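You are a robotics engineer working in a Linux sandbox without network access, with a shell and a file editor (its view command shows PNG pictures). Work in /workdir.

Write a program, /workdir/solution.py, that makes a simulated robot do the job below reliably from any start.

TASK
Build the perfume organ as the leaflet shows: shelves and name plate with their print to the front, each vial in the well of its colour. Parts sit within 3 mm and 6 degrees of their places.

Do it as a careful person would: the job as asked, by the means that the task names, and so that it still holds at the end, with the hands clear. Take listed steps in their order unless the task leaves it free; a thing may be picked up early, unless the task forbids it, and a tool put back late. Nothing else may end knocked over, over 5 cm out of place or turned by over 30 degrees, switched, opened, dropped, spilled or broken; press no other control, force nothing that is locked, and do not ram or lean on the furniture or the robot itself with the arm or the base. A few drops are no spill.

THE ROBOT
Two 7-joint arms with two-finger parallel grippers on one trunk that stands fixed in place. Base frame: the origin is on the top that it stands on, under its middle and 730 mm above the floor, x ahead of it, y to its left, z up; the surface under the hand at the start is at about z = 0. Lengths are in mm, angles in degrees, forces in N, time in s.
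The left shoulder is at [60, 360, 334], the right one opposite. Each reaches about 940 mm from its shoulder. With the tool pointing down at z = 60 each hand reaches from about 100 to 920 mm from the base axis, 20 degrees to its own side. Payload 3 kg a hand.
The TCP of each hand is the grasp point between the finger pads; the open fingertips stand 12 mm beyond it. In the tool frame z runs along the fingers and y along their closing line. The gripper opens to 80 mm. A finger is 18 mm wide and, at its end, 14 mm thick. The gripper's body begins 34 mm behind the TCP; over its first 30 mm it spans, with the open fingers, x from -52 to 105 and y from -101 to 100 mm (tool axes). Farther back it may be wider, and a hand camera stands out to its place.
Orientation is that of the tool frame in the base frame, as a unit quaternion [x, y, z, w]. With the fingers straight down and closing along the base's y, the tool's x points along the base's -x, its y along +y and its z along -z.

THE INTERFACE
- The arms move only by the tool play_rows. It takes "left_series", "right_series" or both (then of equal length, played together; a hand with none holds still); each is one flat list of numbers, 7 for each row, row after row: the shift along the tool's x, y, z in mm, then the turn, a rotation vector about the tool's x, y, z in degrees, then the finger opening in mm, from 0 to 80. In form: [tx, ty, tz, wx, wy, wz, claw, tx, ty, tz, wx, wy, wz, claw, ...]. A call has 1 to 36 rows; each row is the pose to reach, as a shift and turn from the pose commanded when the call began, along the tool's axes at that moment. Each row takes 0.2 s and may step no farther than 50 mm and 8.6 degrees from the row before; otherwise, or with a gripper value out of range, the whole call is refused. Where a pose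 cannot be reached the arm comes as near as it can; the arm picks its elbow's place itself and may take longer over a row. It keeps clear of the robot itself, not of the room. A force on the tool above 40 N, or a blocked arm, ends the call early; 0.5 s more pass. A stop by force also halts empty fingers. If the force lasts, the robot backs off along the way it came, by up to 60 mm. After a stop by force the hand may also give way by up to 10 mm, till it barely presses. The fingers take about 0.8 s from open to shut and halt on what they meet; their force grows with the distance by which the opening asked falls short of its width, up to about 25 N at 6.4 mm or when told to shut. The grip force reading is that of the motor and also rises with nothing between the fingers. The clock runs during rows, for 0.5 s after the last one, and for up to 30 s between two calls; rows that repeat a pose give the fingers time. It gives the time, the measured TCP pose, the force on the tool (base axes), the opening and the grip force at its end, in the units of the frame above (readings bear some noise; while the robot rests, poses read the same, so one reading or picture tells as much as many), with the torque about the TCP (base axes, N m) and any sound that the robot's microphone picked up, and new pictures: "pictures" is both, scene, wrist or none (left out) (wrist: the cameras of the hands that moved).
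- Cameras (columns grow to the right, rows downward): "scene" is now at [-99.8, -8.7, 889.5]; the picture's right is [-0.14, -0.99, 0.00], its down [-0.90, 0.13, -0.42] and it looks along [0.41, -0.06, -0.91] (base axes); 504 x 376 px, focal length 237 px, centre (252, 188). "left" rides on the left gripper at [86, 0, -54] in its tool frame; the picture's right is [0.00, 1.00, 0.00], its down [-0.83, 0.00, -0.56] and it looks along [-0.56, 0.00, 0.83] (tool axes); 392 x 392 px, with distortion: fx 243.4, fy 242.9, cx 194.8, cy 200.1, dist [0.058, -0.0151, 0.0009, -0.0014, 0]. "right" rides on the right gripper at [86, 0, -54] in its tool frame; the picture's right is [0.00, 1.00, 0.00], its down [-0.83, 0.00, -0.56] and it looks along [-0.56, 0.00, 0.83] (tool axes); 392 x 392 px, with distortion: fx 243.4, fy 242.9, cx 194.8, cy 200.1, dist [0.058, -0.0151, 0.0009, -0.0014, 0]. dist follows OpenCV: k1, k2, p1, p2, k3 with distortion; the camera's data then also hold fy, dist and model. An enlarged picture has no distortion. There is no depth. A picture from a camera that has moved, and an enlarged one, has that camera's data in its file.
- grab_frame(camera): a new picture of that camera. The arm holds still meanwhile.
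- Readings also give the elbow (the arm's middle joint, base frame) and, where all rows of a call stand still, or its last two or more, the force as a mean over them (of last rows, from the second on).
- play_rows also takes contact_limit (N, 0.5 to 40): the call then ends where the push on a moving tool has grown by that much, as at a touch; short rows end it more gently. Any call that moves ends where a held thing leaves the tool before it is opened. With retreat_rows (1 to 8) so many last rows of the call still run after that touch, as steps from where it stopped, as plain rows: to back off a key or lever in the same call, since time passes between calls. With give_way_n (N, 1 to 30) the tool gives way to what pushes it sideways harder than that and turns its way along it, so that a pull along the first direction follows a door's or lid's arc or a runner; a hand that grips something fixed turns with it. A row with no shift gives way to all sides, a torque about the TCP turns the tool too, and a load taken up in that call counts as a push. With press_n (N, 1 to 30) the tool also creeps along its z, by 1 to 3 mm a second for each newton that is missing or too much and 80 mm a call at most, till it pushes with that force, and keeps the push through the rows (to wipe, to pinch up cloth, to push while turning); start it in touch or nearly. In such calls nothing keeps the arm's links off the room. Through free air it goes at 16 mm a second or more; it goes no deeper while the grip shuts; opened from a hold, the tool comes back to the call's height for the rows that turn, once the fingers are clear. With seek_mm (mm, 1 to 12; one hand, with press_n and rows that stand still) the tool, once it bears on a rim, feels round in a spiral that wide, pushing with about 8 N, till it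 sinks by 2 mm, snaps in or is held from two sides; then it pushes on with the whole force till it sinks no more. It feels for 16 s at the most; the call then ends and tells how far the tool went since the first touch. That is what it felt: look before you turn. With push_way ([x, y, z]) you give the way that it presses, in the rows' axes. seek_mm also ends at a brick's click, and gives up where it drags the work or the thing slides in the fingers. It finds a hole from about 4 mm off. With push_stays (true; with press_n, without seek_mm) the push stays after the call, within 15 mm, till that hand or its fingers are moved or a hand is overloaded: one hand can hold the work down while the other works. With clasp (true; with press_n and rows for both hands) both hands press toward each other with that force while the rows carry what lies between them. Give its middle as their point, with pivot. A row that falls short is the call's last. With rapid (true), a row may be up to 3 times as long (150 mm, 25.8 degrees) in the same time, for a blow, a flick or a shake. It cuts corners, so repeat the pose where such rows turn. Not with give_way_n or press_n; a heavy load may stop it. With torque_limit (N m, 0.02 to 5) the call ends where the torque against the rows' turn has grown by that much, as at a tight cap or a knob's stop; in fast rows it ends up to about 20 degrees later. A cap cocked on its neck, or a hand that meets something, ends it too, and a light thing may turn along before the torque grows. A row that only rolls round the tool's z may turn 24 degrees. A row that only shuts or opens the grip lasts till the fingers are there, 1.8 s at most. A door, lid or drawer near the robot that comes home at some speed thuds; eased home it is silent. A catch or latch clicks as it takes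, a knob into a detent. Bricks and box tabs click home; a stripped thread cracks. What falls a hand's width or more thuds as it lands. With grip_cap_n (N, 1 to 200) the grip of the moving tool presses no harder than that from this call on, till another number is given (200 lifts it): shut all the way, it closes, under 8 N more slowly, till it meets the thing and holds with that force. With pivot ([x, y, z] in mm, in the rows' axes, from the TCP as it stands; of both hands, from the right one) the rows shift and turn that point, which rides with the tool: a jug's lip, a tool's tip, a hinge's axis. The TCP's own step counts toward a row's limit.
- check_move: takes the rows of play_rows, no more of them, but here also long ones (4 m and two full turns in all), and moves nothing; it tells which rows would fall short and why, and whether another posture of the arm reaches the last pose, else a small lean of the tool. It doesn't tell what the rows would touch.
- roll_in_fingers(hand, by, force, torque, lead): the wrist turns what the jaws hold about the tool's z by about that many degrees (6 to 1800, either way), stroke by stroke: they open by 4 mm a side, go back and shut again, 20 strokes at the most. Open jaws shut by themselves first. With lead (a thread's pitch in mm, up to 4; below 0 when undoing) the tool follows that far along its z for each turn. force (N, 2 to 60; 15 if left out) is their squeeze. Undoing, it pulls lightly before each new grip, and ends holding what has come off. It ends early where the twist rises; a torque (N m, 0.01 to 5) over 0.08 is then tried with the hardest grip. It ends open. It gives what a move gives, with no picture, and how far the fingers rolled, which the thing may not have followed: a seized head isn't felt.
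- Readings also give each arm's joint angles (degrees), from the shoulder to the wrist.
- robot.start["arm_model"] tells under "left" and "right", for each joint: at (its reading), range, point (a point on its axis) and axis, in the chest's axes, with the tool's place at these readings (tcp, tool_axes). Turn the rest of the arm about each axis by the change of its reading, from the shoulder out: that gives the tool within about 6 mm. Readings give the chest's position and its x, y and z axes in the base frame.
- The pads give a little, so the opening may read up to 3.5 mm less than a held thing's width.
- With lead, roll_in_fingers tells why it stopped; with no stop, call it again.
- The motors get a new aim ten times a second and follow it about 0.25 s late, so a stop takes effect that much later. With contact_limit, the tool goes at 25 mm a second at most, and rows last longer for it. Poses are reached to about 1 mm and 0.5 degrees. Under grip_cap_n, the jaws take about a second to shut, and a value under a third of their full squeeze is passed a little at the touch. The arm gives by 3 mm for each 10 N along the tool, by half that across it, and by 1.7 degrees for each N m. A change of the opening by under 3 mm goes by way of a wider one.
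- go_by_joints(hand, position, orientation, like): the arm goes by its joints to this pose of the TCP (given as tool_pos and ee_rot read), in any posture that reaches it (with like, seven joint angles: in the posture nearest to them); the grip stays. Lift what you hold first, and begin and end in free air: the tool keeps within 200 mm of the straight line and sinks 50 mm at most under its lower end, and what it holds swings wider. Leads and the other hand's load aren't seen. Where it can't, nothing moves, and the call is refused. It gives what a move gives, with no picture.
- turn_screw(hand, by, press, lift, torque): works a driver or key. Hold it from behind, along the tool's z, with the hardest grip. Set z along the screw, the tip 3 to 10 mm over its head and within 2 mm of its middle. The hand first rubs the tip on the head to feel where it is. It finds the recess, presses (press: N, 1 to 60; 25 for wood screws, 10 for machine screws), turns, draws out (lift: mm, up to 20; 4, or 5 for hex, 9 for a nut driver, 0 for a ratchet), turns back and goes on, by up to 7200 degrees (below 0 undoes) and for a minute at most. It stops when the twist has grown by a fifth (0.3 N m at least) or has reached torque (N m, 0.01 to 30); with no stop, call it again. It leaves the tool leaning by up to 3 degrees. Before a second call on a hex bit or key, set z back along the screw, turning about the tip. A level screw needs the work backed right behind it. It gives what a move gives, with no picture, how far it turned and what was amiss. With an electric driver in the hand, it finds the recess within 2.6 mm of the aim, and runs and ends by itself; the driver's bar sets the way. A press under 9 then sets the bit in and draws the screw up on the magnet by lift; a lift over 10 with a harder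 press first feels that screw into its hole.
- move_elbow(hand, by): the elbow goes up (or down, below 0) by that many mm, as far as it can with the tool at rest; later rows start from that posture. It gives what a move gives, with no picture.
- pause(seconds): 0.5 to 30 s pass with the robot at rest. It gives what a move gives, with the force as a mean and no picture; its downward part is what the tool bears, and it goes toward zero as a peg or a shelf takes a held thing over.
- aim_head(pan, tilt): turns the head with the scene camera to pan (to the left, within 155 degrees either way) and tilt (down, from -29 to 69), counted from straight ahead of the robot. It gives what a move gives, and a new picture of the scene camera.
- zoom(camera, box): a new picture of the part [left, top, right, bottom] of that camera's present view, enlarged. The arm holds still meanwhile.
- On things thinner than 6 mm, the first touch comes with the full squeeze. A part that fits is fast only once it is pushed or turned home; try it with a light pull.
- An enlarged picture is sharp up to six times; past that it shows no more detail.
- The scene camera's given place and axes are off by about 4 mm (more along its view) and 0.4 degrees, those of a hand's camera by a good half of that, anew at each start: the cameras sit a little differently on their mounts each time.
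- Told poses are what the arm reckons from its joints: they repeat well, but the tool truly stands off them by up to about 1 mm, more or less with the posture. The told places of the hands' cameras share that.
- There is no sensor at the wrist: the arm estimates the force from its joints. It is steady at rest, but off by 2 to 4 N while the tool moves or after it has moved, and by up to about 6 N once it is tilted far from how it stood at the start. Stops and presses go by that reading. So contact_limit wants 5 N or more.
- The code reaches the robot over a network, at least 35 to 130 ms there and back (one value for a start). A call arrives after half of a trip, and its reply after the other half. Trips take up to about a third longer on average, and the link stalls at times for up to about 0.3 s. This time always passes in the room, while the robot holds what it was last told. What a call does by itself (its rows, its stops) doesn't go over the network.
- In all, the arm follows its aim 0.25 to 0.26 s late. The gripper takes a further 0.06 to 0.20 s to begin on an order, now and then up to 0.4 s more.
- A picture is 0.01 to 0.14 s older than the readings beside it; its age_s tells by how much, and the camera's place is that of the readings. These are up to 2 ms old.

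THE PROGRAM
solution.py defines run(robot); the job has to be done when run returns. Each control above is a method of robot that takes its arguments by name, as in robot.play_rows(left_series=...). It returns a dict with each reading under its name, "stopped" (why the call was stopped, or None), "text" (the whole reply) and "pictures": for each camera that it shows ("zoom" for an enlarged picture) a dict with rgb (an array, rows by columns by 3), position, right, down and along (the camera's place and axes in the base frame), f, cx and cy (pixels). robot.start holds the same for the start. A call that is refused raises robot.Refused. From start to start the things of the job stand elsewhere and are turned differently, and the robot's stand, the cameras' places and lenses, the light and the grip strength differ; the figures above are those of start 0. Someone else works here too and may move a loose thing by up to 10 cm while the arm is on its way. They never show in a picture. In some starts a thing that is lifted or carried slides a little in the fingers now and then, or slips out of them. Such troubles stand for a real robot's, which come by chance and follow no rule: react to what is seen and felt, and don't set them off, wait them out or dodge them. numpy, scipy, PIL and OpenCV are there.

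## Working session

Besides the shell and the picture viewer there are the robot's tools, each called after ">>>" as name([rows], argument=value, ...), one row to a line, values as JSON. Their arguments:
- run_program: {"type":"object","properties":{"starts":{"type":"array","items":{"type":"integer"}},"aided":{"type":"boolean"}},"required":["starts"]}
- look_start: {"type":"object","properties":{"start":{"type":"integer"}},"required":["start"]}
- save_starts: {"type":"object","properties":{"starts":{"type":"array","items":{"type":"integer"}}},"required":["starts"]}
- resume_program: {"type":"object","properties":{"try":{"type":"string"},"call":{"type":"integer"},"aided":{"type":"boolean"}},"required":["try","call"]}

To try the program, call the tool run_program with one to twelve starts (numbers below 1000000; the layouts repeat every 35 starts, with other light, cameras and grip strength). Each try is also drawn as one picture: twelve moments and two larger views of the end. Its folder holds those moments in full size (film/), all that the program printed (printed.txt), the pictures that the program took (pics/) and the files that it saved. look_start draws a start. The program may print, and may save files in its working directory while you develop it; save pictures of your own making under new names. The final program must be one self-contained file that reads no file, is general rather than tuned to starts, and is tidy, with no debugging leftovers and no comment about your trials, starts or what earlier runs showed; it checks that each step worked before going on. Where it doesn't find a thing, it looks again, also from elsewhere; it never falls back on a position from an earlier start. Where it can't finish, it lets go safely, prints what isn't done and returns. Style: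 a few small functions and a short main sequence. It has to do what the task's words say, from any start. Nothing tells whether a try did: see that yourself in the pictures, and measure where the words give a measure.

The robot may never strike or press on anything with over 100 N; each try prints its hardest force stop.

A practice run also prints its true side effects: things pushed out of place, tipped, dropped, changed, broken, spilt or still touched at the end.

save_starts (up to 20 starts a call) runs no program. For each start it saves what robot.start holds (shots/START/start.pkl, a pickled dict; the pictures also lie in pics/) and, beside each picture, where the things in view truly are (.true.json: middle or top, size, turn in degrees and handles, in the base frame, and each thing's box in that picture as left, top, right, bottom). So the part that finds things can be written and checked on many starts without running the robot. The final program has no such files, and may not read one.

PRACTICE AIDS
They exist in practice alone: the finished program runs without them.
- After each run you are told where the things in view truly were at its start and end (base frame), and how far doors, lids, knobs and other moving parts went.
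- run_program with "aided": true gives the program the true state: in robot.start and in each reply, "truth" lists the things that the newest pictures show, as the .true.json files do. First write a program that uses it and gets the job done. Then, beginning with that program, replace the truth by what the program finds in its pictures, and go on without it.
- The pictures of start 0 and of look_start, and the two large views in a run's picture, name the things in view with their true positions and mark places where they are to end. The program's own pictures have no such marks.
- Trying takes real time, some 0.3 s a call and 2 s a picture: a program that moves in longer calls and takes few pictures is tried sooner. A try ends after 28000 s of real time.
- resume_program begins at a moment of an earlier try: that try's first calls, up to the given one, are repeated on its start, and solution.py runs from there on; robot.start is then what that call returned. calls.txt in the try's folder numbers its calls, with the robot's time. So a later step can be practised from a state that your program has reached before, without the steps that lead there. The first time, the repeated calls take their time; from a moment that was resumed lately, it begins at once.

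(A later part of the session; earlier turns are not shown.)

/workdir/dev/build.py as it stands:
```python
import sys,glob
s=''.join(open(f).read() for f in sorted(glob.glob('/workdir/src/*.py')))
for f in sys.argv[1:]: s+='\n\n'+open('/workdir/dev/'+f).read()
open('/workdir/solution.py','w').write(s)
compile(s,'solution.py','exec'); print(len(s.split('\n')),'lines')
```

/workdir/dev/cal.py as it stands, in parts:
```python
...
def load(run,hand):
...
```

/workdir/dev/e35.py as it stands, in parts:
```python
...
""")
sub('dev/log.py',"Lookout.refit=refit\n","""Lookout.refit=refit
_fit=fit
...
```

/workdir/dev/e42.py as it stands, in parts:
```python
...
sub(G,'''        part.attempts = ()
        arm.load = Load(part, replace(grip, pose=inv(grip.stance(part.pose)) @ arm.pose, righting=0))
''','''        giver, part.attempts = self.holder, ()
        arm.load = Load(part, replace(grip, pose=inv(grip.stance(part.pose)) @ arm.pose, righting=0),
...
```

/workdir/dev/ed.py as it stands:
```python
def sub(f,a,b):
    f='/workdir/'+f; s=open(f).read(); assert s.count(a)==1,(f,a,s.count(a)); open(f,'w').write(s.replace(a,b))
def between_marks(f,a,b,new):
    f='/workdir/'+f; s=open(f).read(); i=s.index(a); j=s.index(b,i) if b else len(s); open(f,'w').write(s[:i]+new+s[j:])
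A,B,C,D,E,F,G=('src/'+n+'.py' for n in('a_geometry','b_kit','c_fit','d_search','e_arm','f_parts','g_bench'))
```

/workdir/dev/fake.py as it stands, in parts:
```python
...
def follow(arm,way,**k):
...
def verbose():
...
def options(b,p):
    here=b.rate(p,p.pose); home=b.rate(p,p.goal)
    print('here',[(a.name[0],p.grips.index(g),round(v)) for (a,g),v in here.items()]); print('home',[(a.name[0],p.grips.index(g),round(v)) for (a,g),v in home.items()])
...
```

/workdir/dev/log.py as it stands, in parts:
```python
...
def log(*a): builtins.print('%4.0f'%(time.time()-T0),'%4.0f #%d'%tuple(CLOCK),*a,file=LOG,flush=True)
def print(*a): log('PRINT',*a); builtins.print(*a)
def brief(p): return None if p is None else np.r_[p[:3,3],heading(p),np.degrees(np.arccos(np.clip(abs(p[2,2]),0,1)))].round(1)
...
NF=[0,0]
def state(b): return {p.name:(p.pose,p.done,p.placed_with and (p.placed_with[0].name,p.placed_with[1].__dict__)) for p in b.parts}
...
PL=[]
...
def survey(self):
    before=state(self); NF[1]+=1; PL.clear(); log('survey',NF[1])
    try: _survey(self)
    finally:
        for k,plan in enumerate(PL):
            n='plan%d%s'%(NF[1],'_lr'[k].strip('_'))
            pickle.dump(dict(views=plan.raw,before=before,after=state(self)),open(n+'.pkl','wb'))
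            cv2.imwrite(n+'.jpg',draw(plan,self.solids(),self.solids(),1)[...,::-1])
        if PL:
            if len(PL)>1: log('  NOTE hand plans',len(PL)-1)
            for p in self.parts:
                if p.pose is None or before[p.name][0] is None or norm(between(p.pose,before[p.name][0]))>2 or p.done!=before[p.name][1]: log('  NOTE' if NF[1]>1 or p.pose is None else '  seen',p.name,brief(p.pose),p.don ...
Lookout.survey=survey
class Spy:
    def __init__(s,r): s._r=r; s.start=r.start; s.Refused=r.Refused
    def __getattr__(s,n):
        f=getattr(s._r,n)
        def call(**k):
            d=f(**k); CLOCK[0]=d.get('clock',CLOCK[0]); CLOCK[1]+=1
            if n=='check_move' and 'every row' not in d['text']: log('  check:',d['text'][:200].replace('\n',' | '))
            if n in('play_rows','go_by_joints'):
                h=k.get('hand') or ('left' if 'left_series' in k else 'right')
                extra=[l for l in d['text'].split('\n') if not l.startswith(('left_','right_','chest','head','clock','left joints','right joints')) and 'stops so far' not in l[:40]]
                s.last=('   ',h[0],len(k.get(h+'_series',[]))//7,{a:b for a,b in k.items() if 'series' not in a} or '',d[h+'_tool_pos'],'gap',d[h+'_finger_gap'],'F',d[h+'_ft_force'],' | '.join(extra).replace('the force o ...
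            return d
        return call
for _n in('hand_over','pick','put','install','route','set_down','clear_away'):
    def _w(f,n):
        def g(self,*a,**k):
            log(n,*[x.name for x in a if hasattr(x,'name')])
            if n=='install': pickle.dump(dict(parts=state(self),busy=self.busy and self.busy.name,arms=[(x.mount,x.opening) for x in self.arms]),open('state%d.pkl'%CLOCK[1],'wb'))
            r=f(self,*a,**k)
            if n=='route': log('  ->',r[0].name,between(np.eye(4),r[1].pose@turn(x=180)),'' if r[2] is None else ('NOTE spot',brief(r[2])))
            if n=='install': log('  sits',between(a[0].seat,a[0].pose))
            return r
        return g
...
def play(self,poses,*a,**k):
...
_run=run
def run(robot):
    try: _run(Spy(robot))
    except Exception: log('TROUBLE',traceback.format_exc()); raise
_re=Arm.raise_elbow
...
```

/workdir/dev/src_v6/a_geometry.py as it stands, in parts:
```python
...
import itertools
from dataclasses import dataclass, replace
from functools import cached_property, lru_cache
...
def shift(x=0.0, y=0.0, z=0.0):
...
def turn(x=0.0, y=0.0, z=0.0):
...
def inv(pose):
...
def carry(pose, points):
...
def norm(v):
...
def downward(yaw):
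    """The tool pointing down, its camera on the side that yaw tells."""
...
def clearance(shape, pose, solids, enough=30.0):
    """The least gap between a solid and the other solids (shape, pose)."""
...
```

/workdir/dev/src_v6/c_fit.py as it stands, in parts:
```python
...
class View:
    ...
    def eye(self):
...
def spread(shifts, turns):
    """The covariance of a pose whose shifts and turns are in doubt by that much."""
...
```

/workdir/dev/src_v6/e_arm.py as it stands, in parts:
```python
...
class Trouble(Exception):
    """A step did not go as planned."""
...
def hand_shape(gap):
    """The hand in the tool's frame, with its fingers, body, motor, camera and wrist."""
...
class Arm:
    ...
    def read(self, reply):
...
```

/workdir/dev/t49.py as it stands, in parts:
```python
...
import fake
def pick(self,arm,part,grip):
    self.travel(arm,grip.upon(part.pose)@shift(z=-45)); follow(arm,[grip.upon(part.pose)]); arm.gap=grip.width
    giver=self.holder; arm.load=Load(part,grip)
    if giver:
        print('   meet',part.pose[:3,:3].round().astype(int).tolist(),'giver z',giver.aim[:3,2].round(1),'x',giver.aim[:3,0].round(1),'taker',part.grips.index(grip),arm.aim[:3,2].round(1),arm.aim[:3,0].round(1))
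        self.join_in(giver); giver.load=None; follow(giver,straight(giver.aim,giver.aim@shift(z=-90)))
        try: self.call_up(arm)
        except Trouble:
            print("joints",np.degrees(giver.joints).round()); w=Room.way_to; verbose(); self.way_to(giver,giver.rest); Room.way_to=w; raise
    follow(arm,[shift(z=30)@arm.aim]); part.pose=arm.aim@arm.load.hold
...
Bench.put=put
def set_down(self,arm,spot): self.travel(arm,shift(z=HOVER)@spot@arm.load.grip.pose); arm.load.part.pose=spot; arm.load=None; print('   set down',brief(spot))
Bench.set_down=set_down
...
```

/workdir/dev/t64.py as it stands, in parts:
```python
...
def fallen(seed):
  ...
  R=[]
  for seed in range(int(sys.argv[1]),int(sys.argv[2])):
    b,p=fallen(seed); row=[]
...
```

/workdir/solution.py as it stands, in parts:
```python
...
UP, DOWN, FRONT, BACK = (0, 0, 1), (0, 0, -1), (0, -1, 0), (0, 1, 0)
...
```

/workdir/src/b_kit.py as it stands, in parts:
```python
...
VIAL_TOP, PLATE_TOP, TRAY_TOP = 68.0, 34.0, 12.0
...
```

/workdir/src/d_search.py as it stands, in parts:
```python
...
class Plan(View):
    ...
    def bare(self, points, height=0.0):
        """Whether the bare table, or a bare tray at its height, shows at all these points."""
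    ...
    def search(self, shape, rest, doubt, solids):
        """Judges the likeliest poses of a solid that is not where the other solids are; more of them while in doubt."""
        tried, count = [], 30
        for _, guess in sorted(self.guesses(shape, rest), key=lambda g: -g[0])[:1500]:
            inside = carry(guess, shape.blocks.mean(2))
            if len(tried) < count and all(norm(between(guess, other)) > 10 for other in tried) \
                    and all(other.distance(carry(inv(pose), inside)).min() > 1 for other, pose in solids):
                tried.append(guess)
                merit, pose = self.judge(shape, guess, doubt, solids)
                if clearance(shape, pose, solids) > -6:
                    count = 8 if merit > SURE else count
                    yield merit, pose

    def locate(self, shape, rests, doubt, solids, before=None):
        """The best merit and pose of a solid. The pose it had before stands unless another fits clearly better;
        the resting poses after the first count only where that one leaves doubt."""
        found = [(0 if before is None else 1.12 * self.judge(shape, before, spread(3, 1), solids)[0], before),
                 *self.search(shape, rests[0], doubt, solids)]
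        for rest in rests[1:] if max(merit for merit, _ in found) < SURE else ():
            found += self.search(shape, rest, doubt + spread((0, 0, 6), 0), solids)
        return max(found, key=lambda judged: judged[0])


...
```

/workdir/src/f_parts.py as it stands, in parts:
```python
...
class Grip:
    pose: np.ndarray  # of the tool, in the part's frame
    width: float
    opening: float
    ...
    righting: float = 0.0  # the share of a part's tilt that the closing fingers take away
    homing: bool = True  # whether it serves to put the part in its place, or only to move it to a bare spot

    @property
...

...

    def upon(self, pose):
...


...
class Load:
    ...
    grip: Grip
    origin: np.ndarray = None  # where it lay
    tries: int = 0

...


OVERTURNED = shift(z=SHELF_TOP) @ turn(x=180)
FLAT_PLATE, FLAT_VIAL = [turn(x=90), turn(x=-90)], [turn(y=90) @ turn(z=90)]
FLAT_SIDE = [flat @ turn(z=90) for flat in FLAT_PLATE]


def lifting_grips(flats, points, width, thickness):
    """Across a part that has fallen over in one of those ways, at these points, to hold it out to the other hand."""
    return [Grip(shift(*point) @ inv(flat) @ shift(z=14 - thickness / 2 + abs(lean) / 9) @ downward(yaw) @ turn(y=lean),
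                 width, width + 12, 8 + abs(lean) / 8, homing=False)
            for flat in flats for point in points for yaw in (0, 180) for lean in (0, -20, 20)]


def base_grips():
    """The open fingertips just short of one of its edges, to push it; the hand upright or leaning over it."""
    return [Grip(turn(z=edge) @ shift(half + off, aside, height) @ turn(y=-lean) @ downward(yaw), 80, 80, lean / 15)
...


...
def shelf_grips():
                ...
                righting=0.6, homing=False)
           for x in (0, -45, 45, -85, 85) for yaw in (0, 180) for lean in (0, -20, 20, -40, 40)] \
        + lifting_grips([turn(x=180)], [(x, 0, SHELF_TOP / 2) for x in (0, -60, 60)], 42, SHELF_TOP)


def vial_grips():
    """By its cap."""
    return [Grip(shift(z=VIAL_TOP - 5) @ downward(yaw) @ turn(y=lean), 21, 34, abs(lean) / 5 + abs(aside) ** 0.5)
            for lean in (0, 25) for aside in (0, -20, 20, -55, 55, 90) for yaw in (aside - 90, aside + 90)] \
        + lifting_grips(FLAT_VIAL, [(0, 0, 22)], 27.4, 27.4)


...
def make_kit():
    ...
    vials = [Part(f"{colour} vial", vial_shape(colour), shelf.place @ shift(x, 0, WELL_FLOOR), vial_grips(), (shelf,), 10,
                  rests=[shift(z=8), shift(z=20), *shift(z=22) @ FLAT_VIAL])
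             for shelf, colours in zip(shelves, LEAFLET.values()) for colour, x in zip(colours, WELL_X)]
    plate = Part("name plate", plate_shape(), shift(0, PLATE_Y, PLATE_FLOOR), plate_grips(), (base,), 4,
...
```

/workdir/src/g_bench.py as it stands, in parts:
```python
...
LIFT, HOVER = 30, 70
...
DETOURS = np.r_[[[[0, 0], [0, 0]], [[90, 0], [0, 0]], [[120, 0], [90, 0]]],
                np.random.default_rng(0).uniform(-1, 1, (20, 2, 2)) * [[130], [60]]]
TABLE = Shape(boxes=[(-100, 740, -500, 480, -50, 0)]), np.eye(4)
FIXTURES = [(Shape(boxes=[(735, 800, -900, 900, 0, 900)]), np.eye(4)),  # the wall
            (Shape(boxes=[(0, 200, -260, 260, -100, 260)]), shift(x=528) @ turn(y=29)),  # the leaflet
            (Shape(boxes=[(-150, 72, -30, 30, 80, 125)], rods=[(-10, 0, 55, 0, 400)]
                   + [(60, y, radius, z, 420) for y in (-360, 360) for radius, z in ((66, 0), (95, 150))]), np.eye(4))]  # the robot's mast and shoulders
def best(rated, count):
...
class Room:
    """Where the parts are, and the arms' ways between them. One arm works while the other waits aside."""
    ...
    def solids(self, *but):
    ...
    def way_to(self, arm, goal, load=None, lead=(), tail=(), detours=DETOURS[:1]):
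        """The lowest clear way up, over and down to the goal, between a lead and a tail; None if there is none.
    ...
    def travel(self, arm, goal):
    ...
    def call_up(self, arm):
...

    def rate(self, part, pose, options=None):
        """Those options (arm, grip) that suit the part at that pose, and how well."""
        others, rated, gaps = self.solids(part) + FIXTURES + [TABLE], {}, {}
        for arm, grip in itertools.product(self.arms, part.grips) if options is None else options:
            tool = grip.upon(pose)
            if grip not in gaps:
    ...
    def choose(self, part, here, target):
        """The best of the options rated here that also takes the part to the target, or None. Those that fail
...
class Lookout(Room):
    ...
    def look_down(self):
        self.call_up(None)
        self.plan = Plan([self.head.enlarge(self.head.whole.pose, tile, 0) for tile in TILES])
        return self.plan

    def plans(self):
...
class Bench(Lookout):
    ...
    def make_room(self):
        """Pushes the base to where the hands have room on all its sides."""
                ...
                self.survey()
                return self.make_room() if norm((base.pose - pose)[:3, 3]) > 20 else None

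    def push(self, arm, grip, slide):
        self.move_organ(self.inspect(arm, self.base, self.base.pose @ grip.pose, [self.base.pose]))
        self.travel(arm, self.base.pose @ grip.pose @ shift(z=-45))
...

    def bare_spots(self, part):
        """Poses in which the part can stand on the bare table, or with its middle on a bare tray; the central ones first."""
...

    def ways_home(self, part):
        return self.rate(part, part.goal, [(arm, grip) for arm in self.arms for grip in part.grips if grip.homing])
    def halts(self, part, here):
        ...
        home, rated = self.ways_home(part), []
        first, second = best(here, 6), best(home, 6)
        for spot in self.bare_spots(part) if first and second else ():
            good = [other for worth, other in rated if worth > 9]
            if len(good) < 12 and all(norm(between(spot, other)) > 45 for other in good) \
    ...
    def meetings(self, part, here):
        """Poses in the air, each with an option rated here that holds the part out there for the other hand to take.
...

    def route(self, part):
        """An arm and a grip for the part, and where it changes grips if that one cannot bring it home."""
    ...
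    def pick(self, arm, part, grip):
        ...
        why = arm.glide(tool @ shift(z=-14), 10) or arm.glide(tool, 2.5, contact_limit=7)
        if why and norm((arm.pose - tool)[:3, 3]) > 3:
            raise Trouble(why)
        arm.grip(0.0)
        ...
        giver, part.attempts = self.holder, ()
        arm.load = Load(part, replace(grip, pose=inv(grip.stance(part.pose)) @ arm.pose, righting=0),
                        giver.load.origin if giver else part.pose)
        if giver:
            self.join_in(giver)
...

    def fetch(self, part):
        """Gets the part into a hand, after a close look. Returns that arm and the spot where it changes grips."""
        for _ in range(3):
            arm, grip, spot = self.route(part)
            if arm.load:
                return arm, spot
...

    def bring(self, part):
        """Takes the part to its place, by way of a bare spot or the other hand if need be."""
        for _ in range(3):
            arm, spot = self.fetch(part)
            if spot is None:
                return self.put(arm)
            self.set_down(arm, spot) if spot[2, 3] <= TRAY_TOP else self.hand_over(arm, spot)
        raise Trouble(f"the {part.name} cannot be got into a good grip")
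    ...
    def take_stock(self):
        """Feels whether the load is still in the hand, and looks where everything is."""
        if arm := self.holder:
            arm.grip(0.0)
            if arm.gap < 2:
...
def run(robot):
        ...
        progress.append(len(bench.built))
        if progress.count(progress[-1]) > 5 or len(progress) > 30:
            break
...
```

```bash
cd /workdir/dev; cat > e53.py <<'E'
from ed import *
sub(A,'from dataclasses import dataclass, replace','from dataclasses import dataclass, field, replace')
# search
sub(D,'''                if clearance(shape, pose, solids) > -6:
''','''                aloft = carry(pose, shape.corners)[:, 2].min() > 35
                if -6 < clearance(shape, pose, solids) < (10 if aloft else np.inf):
''')
sub(D,'''        """Judges the likeliest poses of a solid that is not where the other solids are; more of them while in doubt."""
''','''        """Judges the likeliest poses of a solid, neither in other solids nor in the air; more of them while in doubt."""
''')
sub(D,'''            found += self.search(shape, rest, doubt + spread((0, 0, 6), 0), solids)
''','''            fallen = abs(rest[2, 2]) < 0.5
            found += self.search(shape, rest, spread(5, (9, 5, 3)) if fallen else doubt + spread((0, 0, 6), 0), solids)
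''')
# grips
sub(F,'''    homing: bool = True  # whether it serves to put the part in its place, or only to move it to a bare spot
''','''    homing: bool = True  # whether it serves to put the part in its place, or only to move it elsewhere
    flat: np.ndarray = field(default_factory=shift)  # how the part lies when it is taken so
''')
sub(F,'''    origin: np.ndarray = None  # where it lay
''','')
between_marks(F,'FLAT_PLATE, FLAT_VIAL =','def base_grips','''FLAT_PLATE, FLAT_VIAL = [turn(x=90), turn(x=-90)], [turn(y=90) @ turn(z=90)]
FLAT_SIDE = [flat @ turn(z=90) for flat in FLAT_PLATE]
LEANS = (0, -20, 20, -40, 40)


def lifting_grips(flats, points, width, thickness, leans=LEANS[:3], yaws=(0, 180)):
    """Across a part that has fallen over in one of those ways, at these points."""
    return [Grip(shift(*point) @ inv(flat) @ shift(z=14 - thickness / 2 + abs(lean) / 9) @ downward(yaw) @ turn(y=lean),
                 width, width + 12, 8 + k + abs(lean) / 8, homing=False, flat=flat)
            for flat in flats for k, point in enumerate(points) for yaw in yaws for lean in leans]


''')
sub(F,'''for yaw in (0, 180) for lean in (0, -20, 20, -40, 40)]''','''for yaw in (0, 180) for lean in LEANS]''')
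sub(F,'''    """By its cap."""''','''    """By its cap; if it lies, across its body or from end to end."""''')
sub(F,'''        + lifting_grips(FLAT_VIAL, [(0, 0, 22)], 27.4, 27.4)
''','''        + lifting_grips(FLAT_VIAL, [(0, 0, z) for z in (22, 11, 34)], 27.4, 27.4, LEANS) \\
        + lifting_grips(FLAT_VIAL, [(0, 0, VIAL_TOP / 2)], VIAL_TOP, 27.4, LEANS, (-90, 90))
''')
sub(F,'''                  rests=[shift(z=8), shift(z=20), *shift(z=22) @ FLAT_VIAL])
''','''                  rests=[shift(z=8)] + [shift(z=z) @ way for z in (16, 50, 78, 106) for way in (shift(z=-2), shift(z=9) @ FLAT_VIAL[0])])
''')
# bench
sub(G,'''    def rate(self, part, pose, options=None):
        """Those options (arm, grip) that suit the part at that pose, and how well."""
        others, rated, gaps = self.solids(part) + FIXTURES + [TABLE], {}, {}
        for arm, grip in itertools.product(self.arms, part.grips) if options is None else options:
''','''    def options(self, part, but=()):
        """The rated options for taking the part as it lies, if those other parts were not there."""
        grips = [grip for grip in part.grips if grip.flat[2] @ [*part.pose[2, :3], 0] > 0.6]
        return self.rate(part, part.pose, itertools.product(self.arms, grips), but)

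    def rate(self, part, pose, options, but=()):
        """Those options (arm, grip) that suit the part at that pose, and how well."""
        others, rated, gaps = self.solids(part, *but) + FIXTURES + [TABLE], {}, {}
        for arm, grip in options:
''')
between_marks(G,'    def bare_spots(self','    def ways_home','''    def bare_spots(self, part, flat):
        """Poses in which the part can lie that way on the bare table, or with its middle on a bare tray; central ones first."""
        corners = carry(flat, part.shape.corners)
        rest, half = shift(*-carry(flat, part.shape.middle)[:2], -corners[:, 2].min()) @ flat, np.ptp(corners, axis=0)[:2] / 2 + 7
        grounds = {z: np.array([[x, y, 0] for x in np.arange(-a, a, 4) for y in np.arange(-b, b, 4)])
                   for z, (a, b) in ((0, half), (TRAY_TOP, np.minimum(half, 60)))}
        others = self.solids(part) + FIXTURES
        for x, y in sorted(itertools.product(range(150, 520, 24), range(-400, 401, 50)), key=lambda p: np.hypot(p[0] - 350, p[1])):
            for z, yaw in itertools.product(grounds, range(0, 360, 45)):
                spot = shift(x, y, z) @ turn(z=yaw)
                if self.plan.bare(carry(spot, grounds[z]), z) and clearance(part.shape, spot @ rest, others) > 18:
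                    yield spot @ rest

''')
sub(G,'''        first, second = best(here, 6), best(home, 6)
        for spot in self.bare_spots(part) if first and second else ():
''','''        first, second = best({o: here[o] for o in here if o[1].flat[2, 2] > 0.9}, 6), best(home, 6)
        for spot in self.bare_spots(part, np.eye(4)) if first and second else ():
''')
between_marks(G,'    def route(self, part):','    def pick(self','''    def clearings(self, part, here):
        """Bare spots far from all else, on which an option rated here can put the part down as it lies."""
        first, others = best(here, 6), self.solids(part) + FIXTURES
        spots = self.bare_spots(part, first[0][1].flat) if first else ()
        spots = sorted(spots, key=lambda spot: -(clearance(part.shape, spot, others, 100) // 20))
        return itertools.islice(((spot, here) for spot in spots if max(self.rate(part, spot, first).values(), default=-99) > 2), 12)

    def route(self, part, aside):
        """An arm and a grip for the part, and where it changes grips if that one cannot bring it home or it is to go aside."""
        holder, failed = self.holder, [arm for arm, _ in part.attempts]
        here = {(holder, holder.load.grip): 0} if holder else self.options(part)
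        here = {o: rating - 8 * part.attempts.count(o) for o, rating in here.items() if failed.count(o[0]) < 2} or here
        direct = {o: rating for o, rating in here.items() if o[1].homing and not (holder and holder.load.tries > 1)}
        if not aside and (choice := self.choose(part, direct, part.goal)):
            return *choice, None
        self.look_down()
        for stops in [self.clearings] if aside else [self.halts, self.meetings, self.clearings]:
            for spot, options in stops(part, here):
                if choice := self.choose(part, options, spot):
                    return *choice, spot
        raise Trouble(f"no hand can move the {part.name}")

''')
sub(G,'''        if why and norm((arm.pose - tool)[:3, 3]) > 3:
''','''        if why and norm((arm.pose - tool)[:3, 3]) > (3 if grip.flat[2, 2] > 0.9 else TRAY_TOP):
''')
sub(G,'''righting=0),
                        giver.load.origin if giver else part.pose)
''','''righting=0))
''')
sub(G,'''    def fetch(self, part):''','''    def fetch(self, part, aside=False):''')
sub(G,'''self.route(part)
''','''self.route(part, aside)
''')
sub(G,'''    def bring(self, part):
        """Takes the part to its place, by way of a bare spot or the other hand if need be."""
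        for _ in range(3):
''','''    def lay_aside(self, part):
        self.set_down(*self.fetch(part, aside=True))

    def uncover(self, part):
        """Lays other loose parts aside, as few as will do, if they keep the hands from the part."""
        if self.holder and self.holder.load.part is not part:
            self.lay_aside(self.holder.load.part)
        if not self.holder and not self.options(part):
            loose = [p for p in self.parts[1:] if p.pose is not None and not p.placed_with and self.options(p)]
            in_the_way = [[p for p in loose if clearance(hand_shape(grip.opening), grip.upon(part.pose), [p.solid]) < 3]
                          for _, grip in self.options(part, loose)]
            for other in min(in_the_way, key=len, default=[]):
                self.lay_aside(other)

    def bring(self, part):
        """Takes the part to its place, by way of a bare spot or the other hand if need be."""
        for _ in range(4):
''')
sub(G,'''if spot[2, 3] <= TRAY_TOP else''','''if spot[2, 3] < HOVER else''')
sub(G,'''            self.make_room()
            self.bring(part)
''','''            self.make_room()
            self.uncover(part)
            self.bring(part)
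''')
between_marks(G,'''        if arm := self.holder:
            part, here = arm.load.part''','''        self.call_up(None)


def attempt''','''        if self.holder:
            self.lay_aside(self.holder.load.part)
''')
E
python3 e53.py && python3 build.py && sed -i 's/here=b.rate(p,p.pose); home=b.rate(p,p.goal)/here=b.options(p); home=b.ways_home(p)/' fake.py && cat > t65.py <<'E'
# offline recovery of fallen vials
from t64 import *
import fake
src=open('t49.py').read(); exec(src[src.index('def pick'):src.index('for seed in')])
def pick(self,arm,part,grip,_p=Bench.pick):
    print('   pick',part.name,arm.name,part.grips.index(grip)); _p(self,arm,part,grip)
Bench.pick=pick
def set_down(self,arm,spot):
    self.travel(arm,shift(z=HOVER)@spot@arm.load.grip.pose); follow(arm,[spot@arm.load.grip.pose@shift(z=-30)]); arm.load.part.pose=spot; arm.load=None; print('   set down',brief(spot))
Bench.set_down=set_down
for seed in range(int(sys.argv[1]),int(sys.argv[2])):
    b,p=fallen(seed)
    for q in b.parts: q.placed_with=q.done and q is not b.base or None
    t=time.time(); print(seed,p.name,p.pose[:3,3].round(),'options',len(b.options(p)))
    try: b.uncover(p); b.bring(p)
    except Trouble as e: print('   FAIL',e)
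    print('   %.0fs'%(time.time()-t),flush=True)
E
(timeout 560 python3 t65.py 0 20 > a.txt 2>&1 &) ; timeout 560 python3 t65.py 20 40 > b.txt 2>&1; sleep 5; cat a.txt b.txt | grep -v meet | tr -d '\n' | sed 's/\([0-9]s\)\([0-9]\)/\1\n\2/g' | sed 's/  */ /g; s/set down \[\([^ ]* *[^ ]* *[^ ]* *[^ ]*\)[^]]*\]/down[\1]/g' | cut -c1-250
```

```text
1444 lines
0 orange vial [ 458. -247. 26.] options 0 pick pink vial right 0 down[342. 200. 11. 0.] pick orange vial right 29 pick orange vial left 4 put left 25s
1 blue vial [ 278. -297. 26.] options 29 pick blue vial left 24 pick blue vial right 13 put right 9s
2 white vial [ 380. -161. 26.] options 4 pick white vial right 56 down[260. 250. 25.7 90.] pick white vial right 31 pick white vial left 0 put left 16s
3 green vial [ 278. -227. 26.] options 1 pick green vial left 49 pick green vial right 0 put right 10s
4 black vial [ 396. -152. 26.] options 57 pick black vial left 29 pick black vial right 0 put right 11s
5 pink vial [ 497. -305. 26.] options 2 pick pink vial right 61 down[308. 200. 25.7 90.] pick pink vial right 29 pick pink vial left 0 put left 24s
6 purple vial [ 380. -236. 26.] options 0 pick white vial right 12 down[342. 200. 11. 0.] pick purple vial right 30 pick purple vial left 0 put left 16s
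7 yellow vial [482. 43. 14.] options 0 FAIL no hand can move the yellow vial 9s
8 pink vial [ 471. -220. 26.] options 4 pick pink vial right 54 down[308. 250. 25.7 90.] pick pink vial right 29 pick pink vial left 0 put left 25s
9 black vial [ 520. -280. 26.] options 19 pick black vial right 24 pick black vial left 13 put left 6s
10 black vial [ 333. -174. 26.] options 24 pick black vial right 31 pick black vial left 0 put left 6s
11 green vial [ 215. -323. 26.] options 0 pick purple vial left 1 down[342. 200. 11. 0.] FAIL no hand can move the green vial 42s
12 black vial [ 365. -273. 26.] options 3 pick black vial left 61 down[284. 250. 25.7 90.] pick black vial right 31 pick black vial left 0 put left 15s
13 orange vial [ 328. -217. 26.] options 0 pick green vial right 12 down[270. 200. 11. 180.] pick white vial left 1 down[ 150. -150. -1.] pick red vial left 18 down[366. 250. 11. 0.] pick orange vial left 28 pick orange vial right 0 put right 28s
14 white vial [277. -95. 14.] options 0 FAIL no hand can move the white vial 5s
15 white vial [ 394. -167. 26.] options 6 pick white vial left 38 pick white vial right 0 put right 12s
16 white vial [ 404. -205. 26.] options 0 pick black vial right 0 down[342. 200. 11. 0.] pick red vial left 18 down[342. 350. 11. 0.] pick white vial right 56 down[208. 150. 13.7 -90.] pick white vial right 30 pick white vial left 0 put left 33s
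17 blue vial [ 314. -177. 26.] options 21 pick blue vial right 41 pick blue vial left 0 put left 22s
18 blue vial [ 243. -162. 26.] options 11 pick blue vial left 63 down[308. 250. 25.7 90.] pick blue vial right 31 pick blue vial left 0 put left 31s
19 pink vial [ 475. -162. 14.] options 4 pick pink vial right 26 pick pink vial left 0 put left 5s
20 red vial [ 297. -255. 26.] options 17 pick red vial left 26 pick red vial right 0 put right 7s
21 orange vial [166. 5. 14.] options 1 FAIL no hand can move the orange vial 20s
22 red vial [ 224. -170. 26.] options 3 FAIL no hand can move the red vial 28s
23 green vial [ 235. -236. 26.] options 0 pick red vial right 14 down[174. 150. -1. -90.] pick green vial left 31 pick green vial right 0 put right 16s
24 white vial [ 262. -215. 26.] options 3 pick white vial left 61 down[308. 250. 25.7 90.] pick white vial right 24 pick white vial left 13 put left 16s
25 black vial [ 456. -241. 26.] options 52 pick black vial left 29 pick black vial right 0 put right 12s
26 white vial [ 394. -245. 26.] options 0 pick blue vial right 12 down[342. 200. 11. 0.] pick white vial right 39 pick white vial left 0 put left 13s
27 white vial [ 384. -153. 26.] options 0 pick red vial left 12 down[174. 150. -1. 180.] pick blue vial left 1 down[ 150. -150. -1.] pick white vial right 44 down[342. 266. 25.7 180.] pick white vial right 29 pick white vial left 0 put left 44s
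28 white vial [ 371. -150. 14.] options 4 pick white vial right 59 down[308. 300. 25.7 90.] pick white vial right 29 pick white vial left 0 put left 28s
29 white vial [ 367. -197. 26.] options 12 pick white vial left 39 pick white vial right 0 put right 10s
30 pink vial [ 484. -164. 14.] options 4 pick pink vial right 49 pick pink vial left 0 put left 6s
31 blue vial [ 319. -212. 26.] options 51 pick blue vial left 31 pick blue vial right 0 put right 39s
32 pink vial [ 490. -245. 26.] options 5 pick pink vial right 54 down[308. 250. 25.7 90.] pick pink vial right 29 pick pink vial left 0 put left 24s
33 white vial [ 361. -165. 26.] options 5 pick white vial right 54 down[342. 266. 25.7 180.] pick white vial right 29 pick white vial left 0 put left 18s
34 white vial [ 319. -215. 26.] options 6 pick white vial right 51 down[284. 250. 25.7 90.] pick white vial right 31 pick white vial left 0 put left 17s
35 orange vial [ 495. -158. 14.] options 14 pick orange vial left 26 pick orange vial right 0 put right 8s
36 pink vial [ 343. -198. 26.] options 2 pick pink vial right 58 down[ 366.04 225.96 25.7] pick pink vial right 29 pick pink vial left 0 put left 13s
37 pink vial [ 351. -155. 26.] options 0 pick black vial right 0 down[342. 200. 11. 0.] pick red vial left 18 down[342. 350. 11. 0.] pick pink vial right 55 down[149.96 175.96 13.7 135.] pick pink vial right 30 pick pink vial left 0 put left 31s
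38 purple vial [ 328. -137. 14.] options 3 pick purple vial left 61 down[342. 216. 25.7 180.] pick purple vial right 30 pick purple vial left 1 put left 18s
39 purple vial [ 264. -220. 26.] options 0 pick red vial left 1 down[342. 200. 11. 0.] pick purple vial left 30 pick purple vial right 1 put right 31s
```

```bash
cd /workdir/dev; cat > t66.py <<'E'
from t64 import *
import fake
for seed in (21,22,11):
    b,p=fallen(seed)
    if seed==11: b.by['purple vial'].pose=shift(342,200,11)
    here=b.options(p); print(seed,brief(p.pose),brief(b.base.pose),[(a.name,p.grips.index(g),round(v)) for (a,g),v in here.items()])
    m=b.meetings(p,here); c=list(b.clearings(p,here)); print(len(m),len(c))
    w=Room.way_to; verbose(); b.choose(p,dict(here),c[0][0]) if c else 0; Room.way_to=w
E
python3 t66.py | cut -c1-200
```

```text
21 [165.89   4.61  13.7   73.01  90.     0.  ] [324.85   8.24   0.    95.75   0.     0.  ] [('left', 30, -4)]
2 12
 fail left None [ 220.  800.  420. -120.] [172.21   2.68  58.51 163.01] 0.9s None
    100 0 [8, 8] True 1111111111111111111111111111111110
    200 0 [11, 8] True 1111111111111111111111111111111110
22 [ 223.97 -170.07   25.7   142.61   90.      0.  ] [ 375.11  -14.04    0.   -164.67    0.      0.  ] [('left', 29, 0), ('left', 39, -3), ('right', 50, 2)]
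2 12
 fail right None [ 220. -800.  420.  120.] [ 235.27 -155.29   70.51 -127.39] 1.1s None
11 [ 214.97 -322.72   25.7   145.21   90.      0.  ] [353.8    0.11   0.   164.51   0.     0.  ] [('left', 63, -8)]
0 12
 fail left None [ 220.  800.  420. -120.] [ 258.13 -311.3    64.92  145.21] 1.6s None
```

```bash
cd /workdir/dev; sed -i 's/def _w(f,n):/def _w(f,n):/; s/for _n in(.hand_over.,/for _n in("straighten","lay_aside","hand_over",/' log.py && python3 - <<'E'
from ed import *
sub('dev/log.py','''            d=f(**k); CLOCK[0]''','''            d=f(**k); TRUTH.update({t['name']:t for t in d.get('truth') or ()}); CLOCK[0]''')
sub('dev/log.py','class Spy:','TRUTH={}\nclass Spy:')
sub('dev/log.py','''    try: _run(Spy(robot))
''','''    try: _run(Spy(robot)); TRUTH and log('TILTS',{n[:9]:t['tilt'] for n,t in TRUTH.items() if t['tilt']>1})
''')
sub('dev/log.py','''        if PL:
''','''        for n,t in TRUTH.items():
            if 'vial' in n and NF[1]>1 and not any(p.pose is not None and p.name.split()[0]==n.split()[0] and 'vial' in p.name and norm(carry(p.pose,p.shape.middle)-t['centre'])<7 for p in self.parts): log('  NOTE MISSED',n,t['centre'],t['yaw'],t['tilt'])
        if PL:
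''')
sub('dev/log.py','''after=state(self)),open''','''after=state(self),truth=dict(TRUTH)),open''')
E
cat > m_drop2.py <<'E'
SAB=dict(seen=set(),fails={})
_travel=Room.travel
def travel(self,arm,goal):
    if 'rng' not in SAB: SAB['rng']=np.random.default_rng(int(arm.robot.start['left_tool_pos'][0]*10)+SEED)
    if arm.load and (name:=arm.load.part.name) not in SAB['seen']:
        SAB['seen'].add(name)
        if SAB['rng'].random()<next((v for k,v in CHANCE.items() if k in name),0) and (way:=self.way_to(arm,goal,arm.load,detours=DETOURS)) and len(way)>4:
            k=int(SAB['rng'].integers(1,len(way)-1))
            arm.follow(way[:k]); log('NOTE DROP',name,brief(arm.load.part.pose))
            arm.play(way[k:k+2],arm.gap+5); arm.play([arm.aim]*2,0.0)
            raise Trouble('dropped '+name)
    return _travel(self,arm,goal)
Room.travel=travel
_attempt=attempt
def attempt(robot,work):
    r=_attempt(robot,work); b=work.__self__
    if r is None and work.__name__=='build' and (p:=next((p for p in b.parts if not p.done),None)):
        SAB['fails'][p.name]=SAB['fails'].get(p.name,0)+1
        if SAB['fails'][p.name]>3 and 'vial' in p.name and not b.holder: b.parts.remove(p); print('GIVEN UP',p.name)
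    return r
SEED=0; CHANCE={'vial':.45}
E
sed -i 's/        if progress.count(progress\[-1\]) > 5 or len(progress) > 30:/        if progress.count(progress[-1]) > 5 or len(progress) > 30:/' ../src/g_bench.py; python3 build.py log.py m_drop2.py; sed -i 's/progress.count(progress\[-1\]) > 5 or len(progress) > 30/progress.count(progress[-1]) > 9 or len(progress) > 40/' ../solution.py
```

```text
1569 lines
```

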